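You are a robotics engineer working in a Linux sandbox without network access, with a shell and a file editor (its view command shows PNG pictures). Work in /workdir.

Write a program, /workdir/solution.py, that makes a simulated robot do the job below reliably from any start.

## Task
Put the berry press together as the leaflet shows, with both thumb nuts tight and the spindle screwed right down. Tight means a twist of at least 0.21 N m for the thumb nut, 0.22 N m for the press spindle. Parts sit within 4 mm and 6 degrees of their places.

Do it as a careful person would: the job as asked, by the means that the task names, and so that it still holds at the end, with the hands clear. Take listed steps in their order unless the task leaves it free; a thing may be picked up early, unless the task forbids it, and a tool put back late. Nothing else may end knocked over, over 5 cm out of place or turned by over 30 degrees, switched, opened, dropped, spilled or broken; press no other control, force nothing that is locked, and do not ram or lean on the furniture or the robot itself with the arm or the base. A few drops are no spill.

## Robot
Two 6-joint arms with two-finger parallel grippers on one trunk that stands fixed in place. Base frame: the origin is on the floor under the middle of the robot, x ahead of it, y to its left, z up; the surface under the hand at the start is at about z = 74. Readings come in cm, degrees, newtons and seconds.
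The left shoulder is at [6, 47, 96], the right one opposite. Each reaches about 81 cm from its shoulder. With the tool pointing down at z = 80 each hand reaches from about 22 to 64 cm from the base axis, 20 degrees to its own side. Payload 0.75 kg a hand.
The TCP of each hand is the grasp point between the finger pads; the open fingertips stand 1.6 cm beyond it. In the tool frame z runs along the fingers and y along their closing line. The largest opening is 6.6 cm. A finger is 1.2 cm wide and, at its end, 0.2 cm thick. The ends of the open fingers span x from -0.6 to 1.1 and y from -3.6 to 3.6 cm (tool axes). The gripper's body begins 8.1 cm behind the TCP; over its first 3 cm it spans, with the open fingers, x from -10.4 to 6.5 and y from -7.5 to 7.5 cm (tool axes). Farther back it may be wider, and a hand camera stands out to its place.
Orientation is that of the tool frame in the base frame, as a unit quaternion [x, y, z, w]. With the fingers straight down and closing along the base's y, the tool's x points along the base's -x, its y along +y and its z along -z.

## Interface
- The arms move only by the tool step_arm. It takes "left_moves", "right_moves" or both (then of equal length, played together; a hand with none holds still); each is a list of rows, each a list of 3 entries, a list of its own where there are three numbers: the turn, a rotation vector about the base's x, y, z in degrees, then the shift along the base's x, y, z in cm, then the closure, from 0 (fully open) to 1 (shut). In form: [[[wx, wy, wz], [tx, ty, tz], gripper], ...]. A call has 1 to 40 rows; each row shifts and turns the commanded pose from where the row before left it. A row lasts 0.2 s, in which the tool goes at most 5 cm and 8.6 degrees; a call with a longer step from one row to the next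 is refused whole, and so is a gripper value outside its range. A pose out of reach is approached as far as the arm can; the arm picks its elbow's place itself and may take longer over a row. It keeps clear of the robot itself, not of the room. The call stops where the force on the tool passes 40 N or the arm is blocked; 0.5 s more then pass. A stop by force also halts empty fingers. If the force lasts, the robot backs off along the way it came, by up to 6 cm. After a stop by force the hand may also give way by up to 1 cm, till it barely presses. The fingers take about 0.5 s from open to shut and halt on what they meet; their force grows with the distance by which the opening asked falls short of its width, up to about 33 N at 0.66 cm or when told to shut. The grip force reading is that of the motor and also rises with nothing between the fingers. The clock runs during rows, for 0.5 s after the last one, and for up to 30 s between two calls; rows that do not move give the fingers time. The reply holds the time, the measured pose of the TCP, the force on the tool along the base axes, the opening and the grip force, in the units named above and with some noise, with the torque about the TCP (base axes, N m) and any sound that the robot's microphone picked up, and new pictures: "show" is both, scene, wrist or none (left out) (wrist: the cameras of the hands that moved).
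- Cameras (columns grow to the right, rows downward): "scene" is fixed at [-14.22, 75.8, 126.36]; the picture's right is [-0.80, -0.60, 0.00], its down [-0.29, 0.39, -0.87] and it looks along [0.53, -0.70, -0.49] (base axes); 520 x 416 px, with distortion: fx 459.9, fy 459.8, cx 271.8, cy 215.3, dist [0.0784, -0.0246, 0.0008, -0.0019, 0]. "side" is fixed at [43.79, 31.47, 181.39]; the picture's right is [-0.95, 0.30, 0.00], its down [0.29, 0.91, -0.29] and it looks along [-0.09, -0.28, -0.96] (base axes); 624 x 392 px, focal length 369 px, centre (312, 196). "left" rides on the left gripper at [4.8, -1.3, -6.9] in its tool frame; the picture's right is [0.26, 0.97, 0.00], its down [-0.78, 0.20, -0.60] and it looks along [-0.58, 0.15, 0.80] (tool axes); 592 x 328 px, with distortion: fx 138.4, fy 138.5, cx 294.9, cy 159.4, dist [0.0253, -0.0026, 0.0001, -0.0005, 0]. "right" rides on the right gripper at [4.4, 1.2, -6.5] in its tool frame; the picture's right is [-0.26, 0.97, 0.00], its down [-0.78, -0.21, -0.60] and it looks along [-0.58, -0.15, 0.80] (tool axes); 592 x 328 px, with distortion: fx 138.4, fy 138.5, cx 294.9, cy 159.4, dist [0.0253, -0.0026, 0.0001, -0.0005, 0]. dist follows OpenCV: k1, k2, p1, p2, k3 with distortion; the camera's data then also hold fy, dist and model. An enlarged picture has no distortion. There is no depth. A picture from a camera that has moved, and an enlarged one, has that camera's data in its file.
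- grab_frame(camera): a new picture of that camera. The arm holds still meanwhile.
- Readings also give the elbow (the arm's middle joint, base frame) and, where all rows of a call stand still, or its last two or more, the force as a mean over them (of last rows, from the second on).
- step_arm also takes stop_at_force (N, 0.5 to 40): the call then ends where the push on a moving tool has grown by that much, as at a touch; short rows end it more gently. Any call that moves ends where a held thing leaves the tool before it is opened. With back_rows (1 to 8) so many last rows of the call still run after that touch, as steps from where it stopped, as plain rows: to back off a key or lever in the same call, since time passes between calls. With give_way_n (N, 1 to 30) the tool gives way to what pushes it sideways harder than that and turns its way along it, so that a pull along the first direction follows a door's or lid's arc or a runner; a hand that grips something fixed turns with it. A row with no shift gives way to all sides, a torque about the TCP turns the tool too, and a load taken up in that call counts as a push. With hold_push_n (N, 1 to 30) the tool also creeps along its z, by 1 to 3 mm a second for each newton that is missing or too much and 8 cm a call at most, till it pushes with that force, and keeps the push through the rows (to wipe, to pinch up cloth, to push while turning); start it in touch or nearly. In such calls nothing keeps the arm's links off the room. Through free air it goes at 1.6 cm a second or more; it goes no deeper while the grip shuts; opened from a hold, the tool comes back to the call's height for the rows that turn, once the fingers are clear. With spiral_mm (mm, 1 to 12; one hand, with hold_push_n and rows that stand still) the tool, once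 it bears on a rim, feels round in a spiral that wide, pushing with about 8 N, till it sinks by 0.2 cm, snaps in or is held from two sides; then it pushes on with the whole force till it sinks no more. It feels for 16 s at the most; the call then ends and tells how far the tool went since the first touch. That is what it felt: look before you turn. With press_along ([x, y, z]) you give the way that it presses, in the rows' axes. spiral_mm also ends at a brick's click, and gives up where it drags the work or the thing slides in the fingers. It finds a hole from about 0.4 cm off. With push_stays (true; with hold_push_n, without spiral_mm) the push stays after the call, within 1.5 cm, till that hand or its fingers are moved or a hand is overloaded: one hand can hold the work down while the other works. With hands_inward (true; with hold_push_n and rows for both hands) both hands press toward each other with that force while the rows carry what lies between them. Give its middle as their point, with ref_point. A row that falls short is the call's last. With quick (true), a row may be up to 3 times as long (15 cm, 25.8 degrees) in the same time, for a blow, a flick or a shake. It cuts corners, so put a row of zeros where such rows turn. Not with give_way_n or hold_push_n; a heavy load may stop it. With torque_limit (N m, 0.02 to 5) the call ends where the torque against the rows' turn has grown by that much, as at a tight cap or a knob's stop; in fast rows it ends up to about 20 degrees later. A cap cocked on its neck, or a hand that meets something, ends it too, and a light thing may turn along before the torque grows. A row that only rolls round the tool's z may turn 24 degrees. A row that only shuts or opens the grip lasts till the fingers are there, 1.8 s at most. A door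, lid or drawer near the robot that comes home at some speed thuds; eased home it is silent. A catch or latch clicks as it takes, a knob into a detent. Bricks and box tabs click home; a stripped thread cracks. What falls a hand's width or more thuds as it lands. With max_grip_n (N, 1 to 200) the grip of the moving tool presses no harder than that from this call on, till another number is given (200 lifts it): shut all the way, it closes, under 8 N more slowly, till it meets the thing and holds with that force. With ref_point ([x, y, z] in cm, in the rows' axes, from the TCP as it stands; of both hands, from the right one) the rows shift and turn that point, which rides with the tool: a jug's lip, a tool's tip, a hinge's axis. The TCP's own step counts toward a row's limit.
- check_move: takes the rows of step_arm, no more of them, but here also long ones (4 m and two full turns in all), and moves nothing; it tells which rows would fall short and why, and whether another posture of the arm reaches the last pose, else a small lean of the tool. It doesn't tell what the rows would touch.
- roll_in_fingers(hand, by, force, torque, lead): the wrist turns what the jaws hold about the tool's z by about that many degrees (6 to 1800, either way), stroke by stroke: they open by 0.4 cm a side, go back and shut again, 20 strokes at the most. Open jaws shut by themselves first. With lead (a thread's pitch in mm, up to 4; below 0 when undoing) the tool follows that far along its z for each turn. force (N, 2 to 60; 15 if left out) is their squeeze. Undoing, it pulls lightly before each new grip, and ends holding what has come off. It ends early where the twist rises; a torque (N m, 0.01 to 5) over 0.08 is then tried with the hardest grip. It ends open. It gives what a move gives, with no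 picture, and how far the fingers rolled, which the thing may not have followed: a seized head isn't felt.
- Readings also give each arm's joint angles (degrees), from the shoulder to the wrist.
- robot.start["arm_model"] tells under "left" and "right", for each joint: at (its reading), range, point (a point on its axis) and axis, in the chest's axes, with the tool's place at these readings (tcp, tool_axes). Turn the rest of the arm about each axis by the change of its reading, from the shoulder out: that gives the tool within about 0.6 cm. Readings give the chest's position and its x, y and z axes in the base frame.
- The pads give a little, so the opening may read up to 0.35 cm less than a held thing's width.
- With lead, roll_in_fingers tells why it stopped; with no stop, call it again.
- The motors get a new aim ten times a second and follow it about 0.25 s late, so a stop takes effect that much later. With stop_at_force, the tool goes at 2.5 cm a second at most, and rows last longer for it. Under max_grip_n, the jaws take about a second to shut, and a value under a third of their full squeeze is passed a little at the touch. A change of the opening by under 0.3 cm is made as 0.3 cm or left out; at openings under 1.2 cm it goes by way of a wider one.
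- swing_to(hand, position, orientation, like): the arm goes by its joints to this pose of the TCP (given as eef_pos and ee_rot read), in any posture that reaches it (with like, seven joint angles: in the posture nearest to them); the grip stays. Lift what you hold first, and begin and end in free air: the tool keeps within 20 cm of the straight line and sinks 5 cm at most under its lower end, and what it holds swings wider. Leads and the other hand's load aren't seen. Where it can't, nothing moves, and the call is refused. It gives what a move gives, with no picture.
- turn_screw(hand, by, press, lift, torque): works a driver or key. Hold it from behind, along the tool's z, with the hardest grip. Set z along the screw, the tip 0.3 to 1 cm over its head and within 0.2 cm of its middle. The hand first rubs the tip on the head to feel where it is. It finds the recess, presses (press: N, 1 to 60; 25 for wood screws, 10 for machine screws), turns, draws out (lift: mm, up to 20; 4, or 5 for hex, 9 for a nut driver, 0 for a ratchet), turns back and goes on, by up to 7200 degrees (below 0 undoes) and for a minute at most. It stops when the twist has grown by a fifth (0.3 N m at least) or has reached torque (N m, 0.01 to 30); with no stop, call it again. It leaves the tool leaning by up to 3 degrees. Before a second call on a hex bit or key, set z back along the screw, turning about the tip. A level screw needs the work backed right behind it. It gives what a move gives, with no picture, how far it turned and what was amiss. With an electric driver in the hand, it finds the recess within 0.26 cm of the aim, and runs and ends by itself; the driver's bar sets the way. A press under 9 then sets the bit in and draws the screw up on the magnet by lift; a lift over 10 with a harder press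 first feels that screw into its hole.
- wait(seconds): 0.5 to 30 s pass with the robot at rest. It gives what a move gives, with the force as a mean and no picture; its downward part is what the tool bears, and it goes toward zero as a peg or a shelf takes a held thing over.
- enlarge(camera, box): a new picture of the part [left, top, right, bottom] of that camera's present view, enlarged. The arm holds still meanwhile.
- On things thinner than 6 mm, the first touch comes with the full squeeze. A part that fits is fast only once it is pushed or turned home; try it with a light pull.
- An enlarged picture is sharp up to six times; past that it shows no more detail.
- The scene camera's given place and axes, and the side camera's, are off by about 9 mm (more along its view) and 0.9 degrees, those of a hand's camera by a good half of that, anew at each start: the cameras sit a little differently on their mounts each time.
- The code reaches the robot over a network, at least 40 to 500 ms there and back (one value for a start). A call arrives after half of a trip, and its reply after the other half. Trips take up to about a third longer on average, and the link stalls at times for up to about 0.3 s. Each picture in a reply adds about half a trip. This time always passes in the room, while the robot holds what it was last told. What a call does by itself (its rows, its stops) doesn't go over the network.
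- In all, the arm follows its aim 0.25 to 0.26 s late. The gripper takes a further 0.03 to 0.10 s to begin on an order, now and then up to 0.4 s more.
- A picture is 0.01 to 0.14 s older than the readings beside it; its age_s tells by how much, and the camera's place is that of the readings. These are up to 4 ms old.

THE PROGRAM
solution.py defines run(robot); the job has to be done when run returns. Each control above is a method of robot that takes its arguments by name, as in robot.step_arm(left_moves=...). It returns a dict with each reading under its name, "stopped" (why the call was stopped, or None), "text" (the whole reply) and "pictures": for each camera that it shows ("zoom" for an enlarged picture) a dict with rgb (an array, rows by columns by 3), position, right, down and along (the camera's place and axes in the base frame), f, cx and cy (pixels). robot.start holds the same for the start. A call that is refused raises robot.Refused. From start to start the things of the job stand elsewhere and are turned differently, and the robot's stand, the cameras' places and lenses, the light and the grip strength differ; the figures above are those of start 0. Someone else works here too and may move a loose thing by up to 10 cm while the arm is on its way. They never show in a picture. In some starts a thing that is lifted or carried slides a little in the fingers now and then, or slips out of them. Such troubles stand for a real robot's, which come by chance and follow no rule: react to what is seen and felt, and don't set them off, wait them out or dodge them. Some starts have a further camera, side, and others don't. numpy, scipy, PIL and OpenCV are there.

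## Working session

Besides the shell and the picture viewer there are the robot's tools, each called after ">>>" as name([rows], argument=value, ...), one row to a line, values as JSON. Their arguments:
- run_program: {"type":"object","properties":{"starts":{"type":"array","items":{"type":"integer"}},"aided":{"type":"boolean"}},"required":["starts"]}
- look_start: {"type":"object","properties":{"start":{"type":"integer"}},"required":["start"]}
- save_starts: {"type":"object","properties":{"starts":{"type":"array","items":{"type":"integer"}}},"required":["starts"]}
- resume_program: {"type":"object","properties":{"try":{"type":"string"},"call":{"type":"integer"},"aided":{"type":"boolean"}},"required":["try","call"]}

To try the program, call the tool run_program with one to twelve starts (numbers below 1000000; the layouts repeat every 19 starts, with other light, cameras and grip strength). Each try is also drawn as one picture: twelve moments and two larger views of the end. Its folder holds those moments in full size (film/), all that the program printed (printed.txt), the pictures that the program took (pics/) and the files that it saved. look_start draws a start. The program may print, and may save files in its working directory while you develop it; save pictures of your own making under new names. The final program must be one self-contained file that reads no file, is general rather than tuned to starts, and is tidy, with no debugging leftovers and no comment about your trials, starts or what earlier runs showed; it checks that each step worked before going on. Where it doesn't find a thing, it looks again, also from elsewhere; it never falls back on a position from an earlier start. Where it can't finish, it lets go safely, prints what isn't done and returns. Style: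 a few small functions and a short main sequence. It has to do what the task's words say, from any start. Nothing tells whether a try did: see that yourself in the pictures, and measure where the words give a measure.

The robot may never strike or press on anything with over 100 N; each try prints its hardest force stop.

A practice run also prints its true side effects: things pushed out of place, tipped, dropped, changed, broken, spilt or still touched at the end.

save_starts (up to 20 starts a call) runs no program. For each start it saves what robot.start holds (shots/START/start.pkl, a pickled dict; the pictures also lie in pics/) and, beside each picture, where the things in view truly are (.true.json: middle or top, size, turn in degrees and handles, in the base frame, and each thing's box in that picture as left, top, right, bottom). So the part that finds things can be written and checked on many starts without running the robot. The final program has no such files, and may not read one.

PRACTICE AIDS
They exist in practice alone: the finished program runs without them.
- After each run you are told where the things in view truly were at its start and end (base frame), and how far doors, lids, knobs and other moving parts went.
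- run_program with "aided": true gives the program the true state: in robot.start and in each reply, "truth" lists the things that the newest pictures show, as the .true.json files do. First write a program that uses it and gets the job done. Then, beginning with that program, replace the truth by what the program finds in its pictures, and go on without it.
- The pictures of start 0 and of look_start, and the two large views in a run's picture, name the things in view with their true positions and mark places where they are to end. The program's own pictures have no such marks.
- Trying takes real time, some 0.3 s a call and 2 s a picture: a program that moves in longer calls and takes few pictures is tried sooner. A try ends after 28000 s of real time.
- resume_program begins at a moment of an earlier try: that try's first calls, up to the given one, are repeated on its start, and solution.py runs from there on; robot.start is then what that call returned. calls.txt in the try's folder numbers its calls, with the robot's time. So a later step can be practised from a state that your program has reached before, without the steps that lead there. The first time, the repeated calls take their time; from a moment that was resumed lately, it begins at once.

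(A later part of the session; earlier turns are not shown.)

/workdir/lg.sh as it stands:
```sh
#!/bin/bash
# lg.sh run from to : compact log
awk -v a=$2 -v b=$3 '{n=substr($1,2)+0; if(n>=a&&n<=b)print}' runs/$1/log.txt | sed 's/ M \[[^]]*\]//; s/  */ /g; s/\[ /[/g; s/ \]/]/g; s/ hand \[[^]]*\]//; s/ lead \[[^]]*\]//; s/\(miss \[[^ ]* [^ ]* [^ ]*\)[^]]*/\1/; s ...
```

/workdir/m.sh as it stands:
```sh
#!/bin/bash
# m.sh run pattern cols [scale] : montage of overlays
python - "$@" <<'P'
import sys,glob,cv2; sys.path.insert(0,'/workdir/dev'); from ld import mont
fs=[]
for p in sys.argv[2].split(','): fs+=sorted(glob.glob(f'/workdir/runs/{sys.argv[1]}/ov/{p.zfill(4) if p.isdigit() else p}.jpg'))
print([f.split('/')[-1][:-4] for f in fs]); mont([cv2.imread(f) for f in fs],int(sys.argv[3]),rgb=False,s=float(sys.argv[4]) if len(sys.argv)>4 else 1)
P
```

View /tmp/a.png

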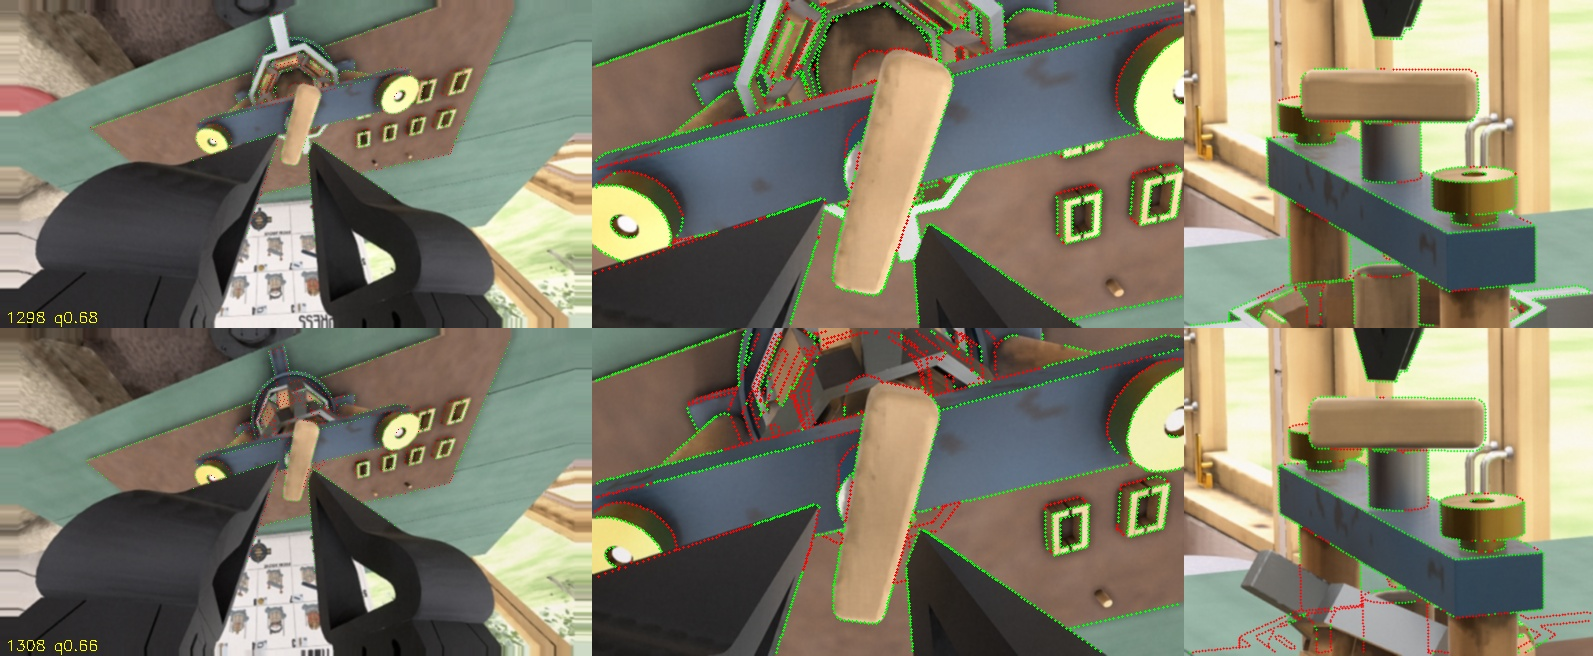

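```bash
cd /workdir; ./lg.sh 037_start55 1157 1201 | cut -c1-190; ./m.sh 037_start55 '1188,1196,1201' 1; for s in 41 46 47 50 52 54 56; do echo == $s; grep -E "STROKE spindle|TURNED" runs/037_start$s/log.txt | awk '/spindle/{f=1} f' | sed 's/\[ */[/g' | awk '/STROKE/{gsub(/\]/,"",$7); printf "%s/%s ", $7,$8} /TURNED [0-9]/{printf "(stop %d) ", $4}'; echo; done
```

```text
[1157] f 4 miss [-.02 .04 .24] F [.6 -.2 -6.]
[1157] TURNED 2.511004273427801
[1157] DONE tighten nut mishaps 0 cpu 256 rss 497
[1157] CHECKPOINT
[1157] PLAN spindle [5.03 -33.06 3.79] right 1.5 tilt 31>30 to [-14.26 4.78 13.6] [55. 52. 41. 5. 59. -6.]
[1159] f 17 miss [-.22 .01 .05] F [8. -.6 3.9]
[1160] f 17 miss [-.07 -.01 -.74] F [-13.5 -1. 1.]
[1163] pin base q.00 [. . . . . .]
[1163] look r b.43 q.76 spindle [-.09 -.06 -.07 -1.17 1.07 -.73] at [5. -33.05 3.72] lean .4 true-est [-.1 .05 -.02] tilt 0 yaw -90.0 base [-14.23 4.76 -1.98]
[1164] send [5.15 -35.4 11.39] F [.3 .1 -5.2] 2.3
[1164] f 1 miss [.15 .01 .21] F [.3 .1 -5.2]
[1165] f 6 miss [-.17 -.03 -.12] F [-1.4 -.5 3.2]
[1167] f 7 miss [.07 . -.03] F [1.9 .7 -7.2] foot [5.05 -33.09 5.11]
[1168] f 17 miss [-.04 .31 .95] F [-4.7 -5.9 -6.5] foot [-14.23 5.11 19.96]
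[1171] look r b.58 q.55 spindle [-.09 -.27 .01 -.29 -.24 .56] at [-14.37 4.85 23.46] lean 1.0 true-est [.07 .05 -.06] tilt 1 yaw -121.0 base [-14.24 4.75 -1.85]
[1172] f 3 miss [-. -.27 -.35] F [13.4 18.6 1.6] foot [-14.27 4.49 15.75]
[1173] send [-14.33 4.55 22.87] F [-8.2 -11.9 -3.5] 1.51
[1173] f 1 miss [.03 -.11 -.3] F [-8.2 -11.9 -3.5] foot [-14.24 4.65 15.8]
[1176] look r b.58 q.64 spindle [-.07 .13 -. .09 .42 .06] at [-14.29 4.79 19.29] lean .3 true-est [.09 .11 .01] tilt 0 yaw -122.0 base [-14.24 4.74 -1.88]
[1177] send [-14.4 4.7 22.89] F [6.4 8.2 .7] 1.51
[1177] f 1 miss [-.02 .06 .36] F [6.4 8.2 .7] foot [-14.3 4.81 15.81]
[1178] send [-14.39 4.69 22.43] F [10.6 14.4 -.2] 1.51
[1178] f 1 miss [-.01 .05 -.1] F [10.6 14.4 -.2] foot [-14.29 4.82 15.35]
[1179] f 2 miss [-.03 .09 .41] F [9.6 13.3 1.6] foot [-14.28 4.88 15.01]
[1180] f 2 miss [.1 .17 .77] F [5.8 7.5 12.8] foot [-14.09 5.04 14.98]
[1183] look r b.57 q.61 spindle [-.15 .02 .03 -.72 .92 -.07] at [-14.24 5.05 18.51] lean .2 true-est [.04 .05 -.01] tilt 0 yaw -122.0 base [-14.24 4.74 -1.88]
[1184] f 2 miss [.04 -.06 -.17] F [-3.7 -5.7 -5.9] foot [-14.18 4.98 15.83]
[1185] send [-14.4 4.66 23.05] F [11.8 17. .] 1.51
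[1185] f 1 miss [-. .04 -.12] F [11.8 17. .] foot [-14.28 4.78 15.98]
[1188] look r b.59 q.64 spindle [-.03 .1 .02 .05 .12 .09] at [-14.3 4.89 19.5] lean .2 true-est [-. .11 .] tilt 0 yaw -122.0 base [-14.23 4.77 -1.87]
[1189] f 2 miss [-.07 -. -.09] F [11.8 16.2 1.8] foot [-14.34 4.71 15.36]
[1190] send [-14.41 4.61 22.29] F [12.6 17.4 1.1] 1.51
[1190] f 1 miss [-.04 .01 -.23] F [12.6 17.4 1.1] foot [-14.31 4.72 15.22]
[1191] send [-14.41 4.65 22.51] F [7.7 11.8 -2.2] 1.51
[1191] f 1 miss [-.04 .05 -.] F [7.7 11.8 -2.2] foot [-14.26 4.8 15.45]
[1192] f 3 miss [.11 -.12 -.46] F [-.5 -.7 1.6] foot [-14.18 4.57 14.14]
[1193] f 2 miss [.08 -.08 .07] F [10.7 14. 1.9] foot [-14.18 4.63 13.41]
[1196] look r b.48 q.74 spindle [-.01 .13 .03 .13 .07 -.06] at [-14.18 4.77 16.94] lean .1 true-est [-.02 .03 -.04] tilt 0 yaw -122.0 base [-14.22 4.79 -1.88]
[1198] f 6 miss [.05 .08 .16] F [10.3 14.3 .7]
[1201] pin spindle q.72 [.04 -.12 -1.57 -.33 .15 .08]
[1201] look r b.52 q.82 spindle [.05 -.08 -1.58 -.27 .18 .02] at [-14.19 4.75 15.52] lean .4 true-est [-.01 .05 -.02] tilt 0 yaw -122.0 base [-14.22 4.78 -1.89]
[1201] DONE fill spindle mishaps 0 cpu 266 rss 498
[1201] CHECKPOINT
[1201] STROKE spindle [-14.2 4.73 12.02] 270 left tilt 0
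['1188', '1196', '1201']
== 41
13.01/165 13.61/180 12.96/180 12.84/180 12.75/180 12.71/180 12.6/] 12.53/180 12.44/180 12.35/180 12.26/195 12.19/180 12.1/] 12.03/180 (stop 6) 11.99/165 (stop 3) 
== 46
13.03/270 12.88/180 12.79/180 12.74/180 12.63/180 12.55/180 12.47/180 12.39/180 12.34/180 12.24/180 12.15/180 12.04/180 (stop 98) 12.06/270 (stop 1) 
== 47
13.02/180 12.96/180 12.87/180 12.75/180 12.7/] 12.59/180 12.54/180 12.39/180 12.37/180 12.37/180 12.17/180 12.09/180 12.03/195 (stop 8) 12.01/180 (stop 2) 
== 50
13.03/270 12.89/225 12.78/180 12.69/180 12.59/180 12.53/180 12.44/180 12.38/180 12.28/180 12.16/180 12.1/] 12.02/180 (stop 43) 11.99/270 (stop 5) 
== 52
13.04/270 12.89/210 12.84/180 12.74/180 12.69/180 12.59/180 12.49/180 12.4/] 12.31/180 12.25/180 12.14/180 12.08/180 (stop 59) 12.04/270 (stop 5) 
== 54
13./] 12.9/] 12.86/180 12.78/180 12.69/180 12.61/180 12.5/] 12.45/180 12.4/] 12.28/180 12.23/180 12.12/180 12.04/180 (stop 32) 12.01/150 (stop 5) 
== 56
13.05/195 13.05/180 12.97/165 12.9/] 12.82/180 12.74/180 12.64/180 12.56/180 12.48/180 12.39/180 12.29/180 12.23/180 12.15/180 12.09/180 (stop 3) 12.05/180 (stop 4) 
```

View /tmp/a.png

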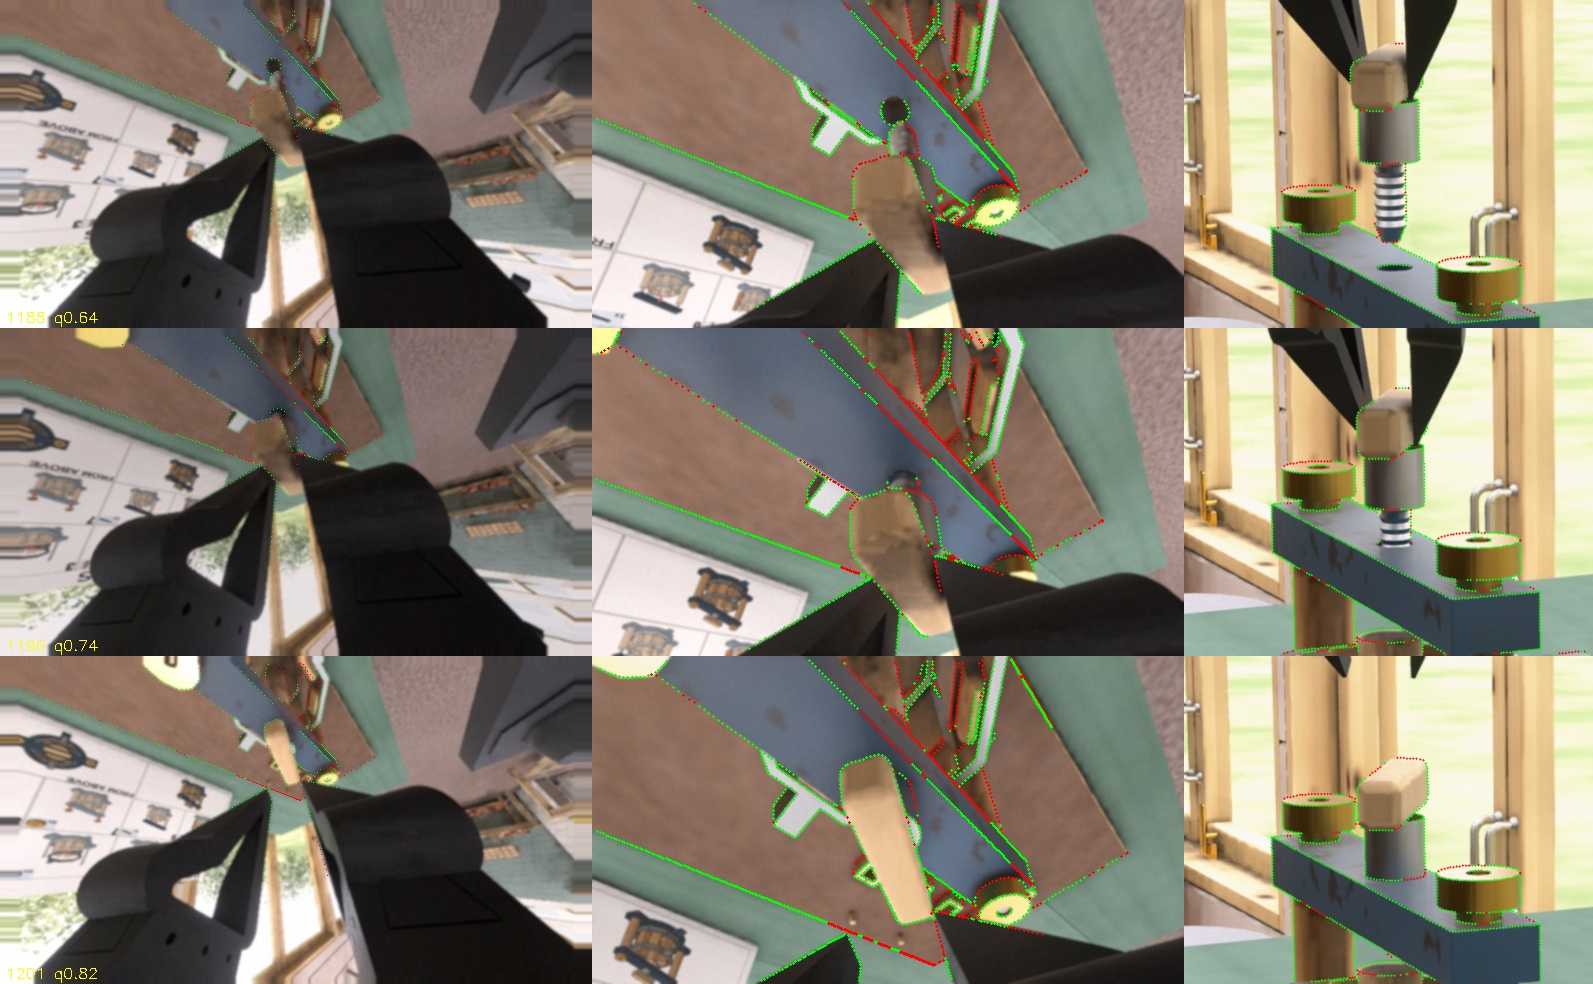

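```bash
cd /workdir; grep -E "STOPPED" runs/037_start52/log.txt | cut -c1-110 | awk '{print $1,$2,$7,$8,$10,$11,$12,$13,$14,$15}' | tr '\n' ';' | cut -c1-3000; echo; ./lg.sh 037_start52 70 135 | cut -c1-170
```

```text
[86 120s] 3 (left the arm was blocked; the commanded;[105 144s] 3 (left the arm was blocked; the commanded;[127 172s] 3 (left the arm was blocked; the commanded;[880 1308s] 8 (right the torque grew by the amount;[891 1323s] 3 (right the torque grew by the amount;[1061 1642s] 11 (left the torque grew by the amount;[1072 1657s] 4 (left the torque grew by the amount;[1252 2020s] 14 (left the torque grew by the amount;[1263 2038s] 4 (left the torque grew by the amount;[1323 2139s] 2 (right the force on the tool passed;[1337 2159s] 3 (right the force on the tool passed;[1353 2181s] 3 (right the force on the tool passed;[1367 2201s] 3 (right the force on the tool passed;[1383 2224s] 3 (right the force on the tool passed;[1398 2245s] 3 (right the force on the tool passed;[1412 2264s] 3 (right the force on the tool passed;[1428 2286s] 2 (right the force on the tool passed;[1443 2306s] 2 (right the force on the tool passed;[1458 2326s] 3 (right the force on the tool passed;[1472 2346s] 3 (right the force on the tool passed;[1489 2369s] 3 (right the force on the tool passed;[1505 2391s] 2 (right the force on the tool passed;[1521 2412s] 1 (right the force on the tool passed;[1537 2432s] 2 (right the force on the tool passed;[1554 2454s] 2 (right the force on the tool passed;[1570 2476s] 3 (right the force on the tool passed;[1586 2497s] 2 (right the force on the tool passed;[1602 2518s] 3 (right the force on the tool passed;[1617 2539s] 3 (right the force on the tool passed;[1632 2560s] 3 (right the force on the tool passed;[1650 2584s] 2 (right the force on the tool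 passed;[1665 2604s] 2 (right the force on the tool passed;[1681 2626s] 2 (right the force on the tool passed;[1697 2647s] 3 (right the force on the tool passed;[1712 2668s] 3 (right the force on the tool passed;[1728 2688s] 2 (right the force on the tool passed;[1744 2710s] 3 (right the force on the tool passed;[1760 2731s] 2 (right the force on the tool passed;[1774 2751s] 3 (right the force on the tool passed;[1789 2771s] 3 (right the force on the tool passed;[1805 2792s] 2 (right the force on the tool passed;[1820 2813s] 3 (right the force on the tool passed;[1841 2842s] 3 (right the force on the tool passed;

[70] look l b.47 q.82 beam [.09 .01 .07 -.09 .31 -.1] at [-5.9 48.01 -.12] lean .3 true-est [.2 -.21 -.08] tilt 0 yaw 30.0 base [. -. -.01]
[70] DONE make_room mishaps 0 cpu 30 rss 503
[70] CHECKPOINT
[70] PLAN base [-1.39 -. 8.2] left .8999999999999999 tilt 21>21 to [-5. -. -.] [-51. 59. 59. 6. 42. 42.]
[72] f 28 miss [-.2 -.04 -.29] F [2.1 -2.8 3.4]
[75] look l b.67 q.75 base [-.03 .08 .05 .02 .07 .09] at [-1.41 .08 8.25] lean .1 base [-.03 .08 .08]
[76] send [-7.61 -.1 12.22] F [12.3 -14.5 -1.7] 1.68
[76] f 1 miss [.18 -.12 .38] F [12.3 -14.5 -1.7]
[77] send [-7.88 .14 11.52] F [-1.8 2. 1.9] 1.68
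[77] f 1 miss [-.08 .11 -.32] F [-1.8 2. 1.9]
[78] f 10 miss [.04 .16 .08] F [-10.4 11. 2.5]
[80] send [-5.78 .07 4.26] F [15.8 -14. .4] .76
[81] send [-5.96 .25 4.26] F [21.8 -19.5 .1] .78
[82] send [-6.17 .39 4.3] F [17. -10.9 -1.4] .76
[83] send [-6.39 .52 4.3] F [22.5 -14.3 .9] .76
[84] send [-6.65 .55 4.3] F [27.3 -12. -.3] .76
[85] send [-6.93 .55 4.32] F [26.5 -8.2 -.3] .76
[86] STOPPED stopped in row 3 (left hand): the arm was blocked; the commanded pose is now the measured one
[86] send [-7.3 .45 4.3] F [4.4 -4. .5] .76
[86] HAUL [-5. -.01 .] [-1.53 .38 .04 -.07 -.02 .42] F [4.4 -4. .5] .76
[88] f 11 miss [.14 -.21 .35] F [8.5 -9.7 -4.1]
[91] look l b.70 q.77 base [-. -.18 . -. -.02 -1.51] at [-2.95 .32 8.25] lean .1 base [-1.56 .29 -1.43]
[91] PLAN base [-2.95 .32 8.25] left .8999999999999999 tilt 17>17 to [-6.56 .08 .05] [-54. 60. 56. 12. 50. 36.]
[92] f 5 miss [-.31 .09 -.44] F [-10.1 12.9 -.2]
[95] look l b.69 q.77 base [.01 -.02 -.01 . -. .01] at [-2.93 .29 8.24] lean .1 base [-1.55 .26 -1.41]
[96] send [-9.38 .38 11.58] F [-10.3 12.3 -.6] 1.75
[96] f 1 miss [-.06 .1 -.24] F [-10.3 12.3 -.6]
[97] f 10 miss [.08 .04 -.08] F [-8.8 10.1 3.6]
[99] send [-7.34 .21 3.98] F [21.1 -21.5 -1.7] .76
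[100] send [-7.62 .43 3.97] F [22.7 -20.4 -1.6] .76
[101] send [-7.87 .61 3.98] F [22.3 -16. -1.8] .76
[102] send [-8.01 .64 4.01] F [25.8 -16.3 -.8] .76
[103] send [-8.23 .66 4.] F [22.4 -9.7 .1] .76
[104] send [-8.54 .59 4.02] F [27.4 -11. .7] .76
[105] STOPPED stopped in row 3 (left hand): the arm was blocked; the commanded pose is now the measured one
[105] send [-9.35 .31 4.] F [1.3 -1.5 .8] .76
[105] HAUL [-5. .12 .] [-2.04 .17 .06 .14 .1 .76] F [1.3 -1.5 .8] .76
[107] f 11 miss [.38 -.06 .27] F [6.4 -8.2 -4.2]
[110] look l b.72 q.76 base [.01 -.04 -. -.02 -.02 .1] at [-4.97 .42 8.24] lean .0 base [-3.58 .39 -1.31]
[110] PLAN base [-4.97 .42 8.24] left .6 tilt 15>15 to [-8.5 . .04] [-49. 60. 55. -10. 55. 51.]
[112] f 7 miss [-.2 .12 -.39] F [-12.6 12.6 -.4]
[115] look l b.75 q.77 base [-.01 .01 .01 -.02 -.02 -.09] at [-4.98 .44 8.24] lean .0 base [-3.59 .4 -1.4]
[116] send [-8.94 .59 12.23] F [-8.4 8.5 -2.3] 1.36
[116] f 1 miss [.1 .1 .09] F [-8.4 8.5 -2.3]
[117] f 11 miss [-.05 .11 -.15] F [1. -1. 3.]
[119] send [-9.1 .62 3.94] F [19.1 -16.8 .2] .48
[120] send [-9.28 .73 3.93] F [20.6 -16.1 -2.3] .48
[121] send [-9.7 .96 3.95] F [14.2 -7.2 -2.1] .48
[122] send [-9.74 .98 3.95] F [27.5 -16.7 -1.9] .48
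[123] send [-10.13 1.03 3.98] F [20. -5.7 -3.3] .48
[124] send [-10.64 .92 3.99] F [26.8 -10.8 -.3] .48
[125] send [-11.1 .84 3.99] F [26.7 -9. -.2] .48
[126] send [-11.83 .65 4.] F [26.3 -5.5 -.8] .48
[127] STOPPED stopped in row 3 (left hand): the arm was blocked; the commanded pose is now the measured one
[127] send [-12.45 .5 3.98] F [-.4 -2. .2] .48
[127] HAUL [-4.91 .1 .] [-3.36 -.1 .05 -.12 .34 .65] F [-.4 -2. .2] .48
[129] f 11 miss [.44 .05 .25] F [2.8 -3.1 -4.9]
[132] look l b.73 q.76 base [-.01 .13 -. -. .01 1.29] at [-8.35 .44 8.24] lean .0 base [-6.96 .43 -.1]
[132] PLAN base [-8.35 .44 8.24] left .6 tilt 15>15 to [-8.5 . .04] [-50. 60. 55. -10. 55. 50.]
[133] f 2 miss [-. .03 -.08] F [11.4 -12.6 -2.7]
```

```bash
cd /workdir; wc -l dev/*.py
```

```text
   327 dev/act.py
   228 dev/arm.py
    34 dev/base0.py
    44 dev/bundle.py
   326 dev/core.py
    11 dev/dbg.py
    35 dev/e1.py
    23 dev/e10.py
    21 dev/e2.py
    15 dev/e3.py
    23 dev/e4.py
    14 dev/e5.py
     7 dev/e6.py
    19 dev/e7.py
     7 dev/e8.py
    34 dev/e9.py
     6 dev/er.py
    33 dev/geo.py
     9 dev/job.py
    22 dev/kin.py
    28 dev/kin2.py
   119 dev/lab.py
     6 dev/lab2.py
    17 dev/ld.py
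    38 dev/main.py
    12 dev/mock.py
     9 dev/o10.py
    20 dev/o11.py
    12 dev/o12.py
     3 dev/o13.py
    10 dev/o14.py
     4 dev/o15.py
    11 dev/o16.py
    17 dev/o17.py
     8 dev/o18.py
    29 dev/o19.py
     6 dev/o20.py
    10 dev/o21.py
     8 dev/o22.py
    40 dev/o23.py
     4 dev/o24.py
     8 dev/o25.py
     9 dev/o4.py
    19 dev/o5.py
    12 dev/o6.py
     6 dev/o7.py
    15 dev/o8.py
    28 dev/o9.py
    13 dev/offl.py
    52 dev/offl2.py
    11 dev/offl3.py
    17 dev/offl4.py
    25 dev/offl5.py
     8 dev/offl6.py
    12 dev/offl7.py
    37 dev/offl8.py
   249 dev/plan.py
   357 dev/see.py
     2 dev/sub.py
    22 dev/t1.py
    16 dev/t10.py
    13 dev/t11.py
    20 dev/t12.py
    24 dev/t13.py
    11 dev/t14.py
    39 dev/t2.py
    46 dev/t3.py
    18 dev/t4.py
    36 dev/t5.py
    13 dev/t6.py
    37 dev/t7.py
    13 dev/t8.py
    34 dev/t9.py
    11 dev/t9b.py
   251 dev/vis.py
   225 dev/world.py
  3358 total
```

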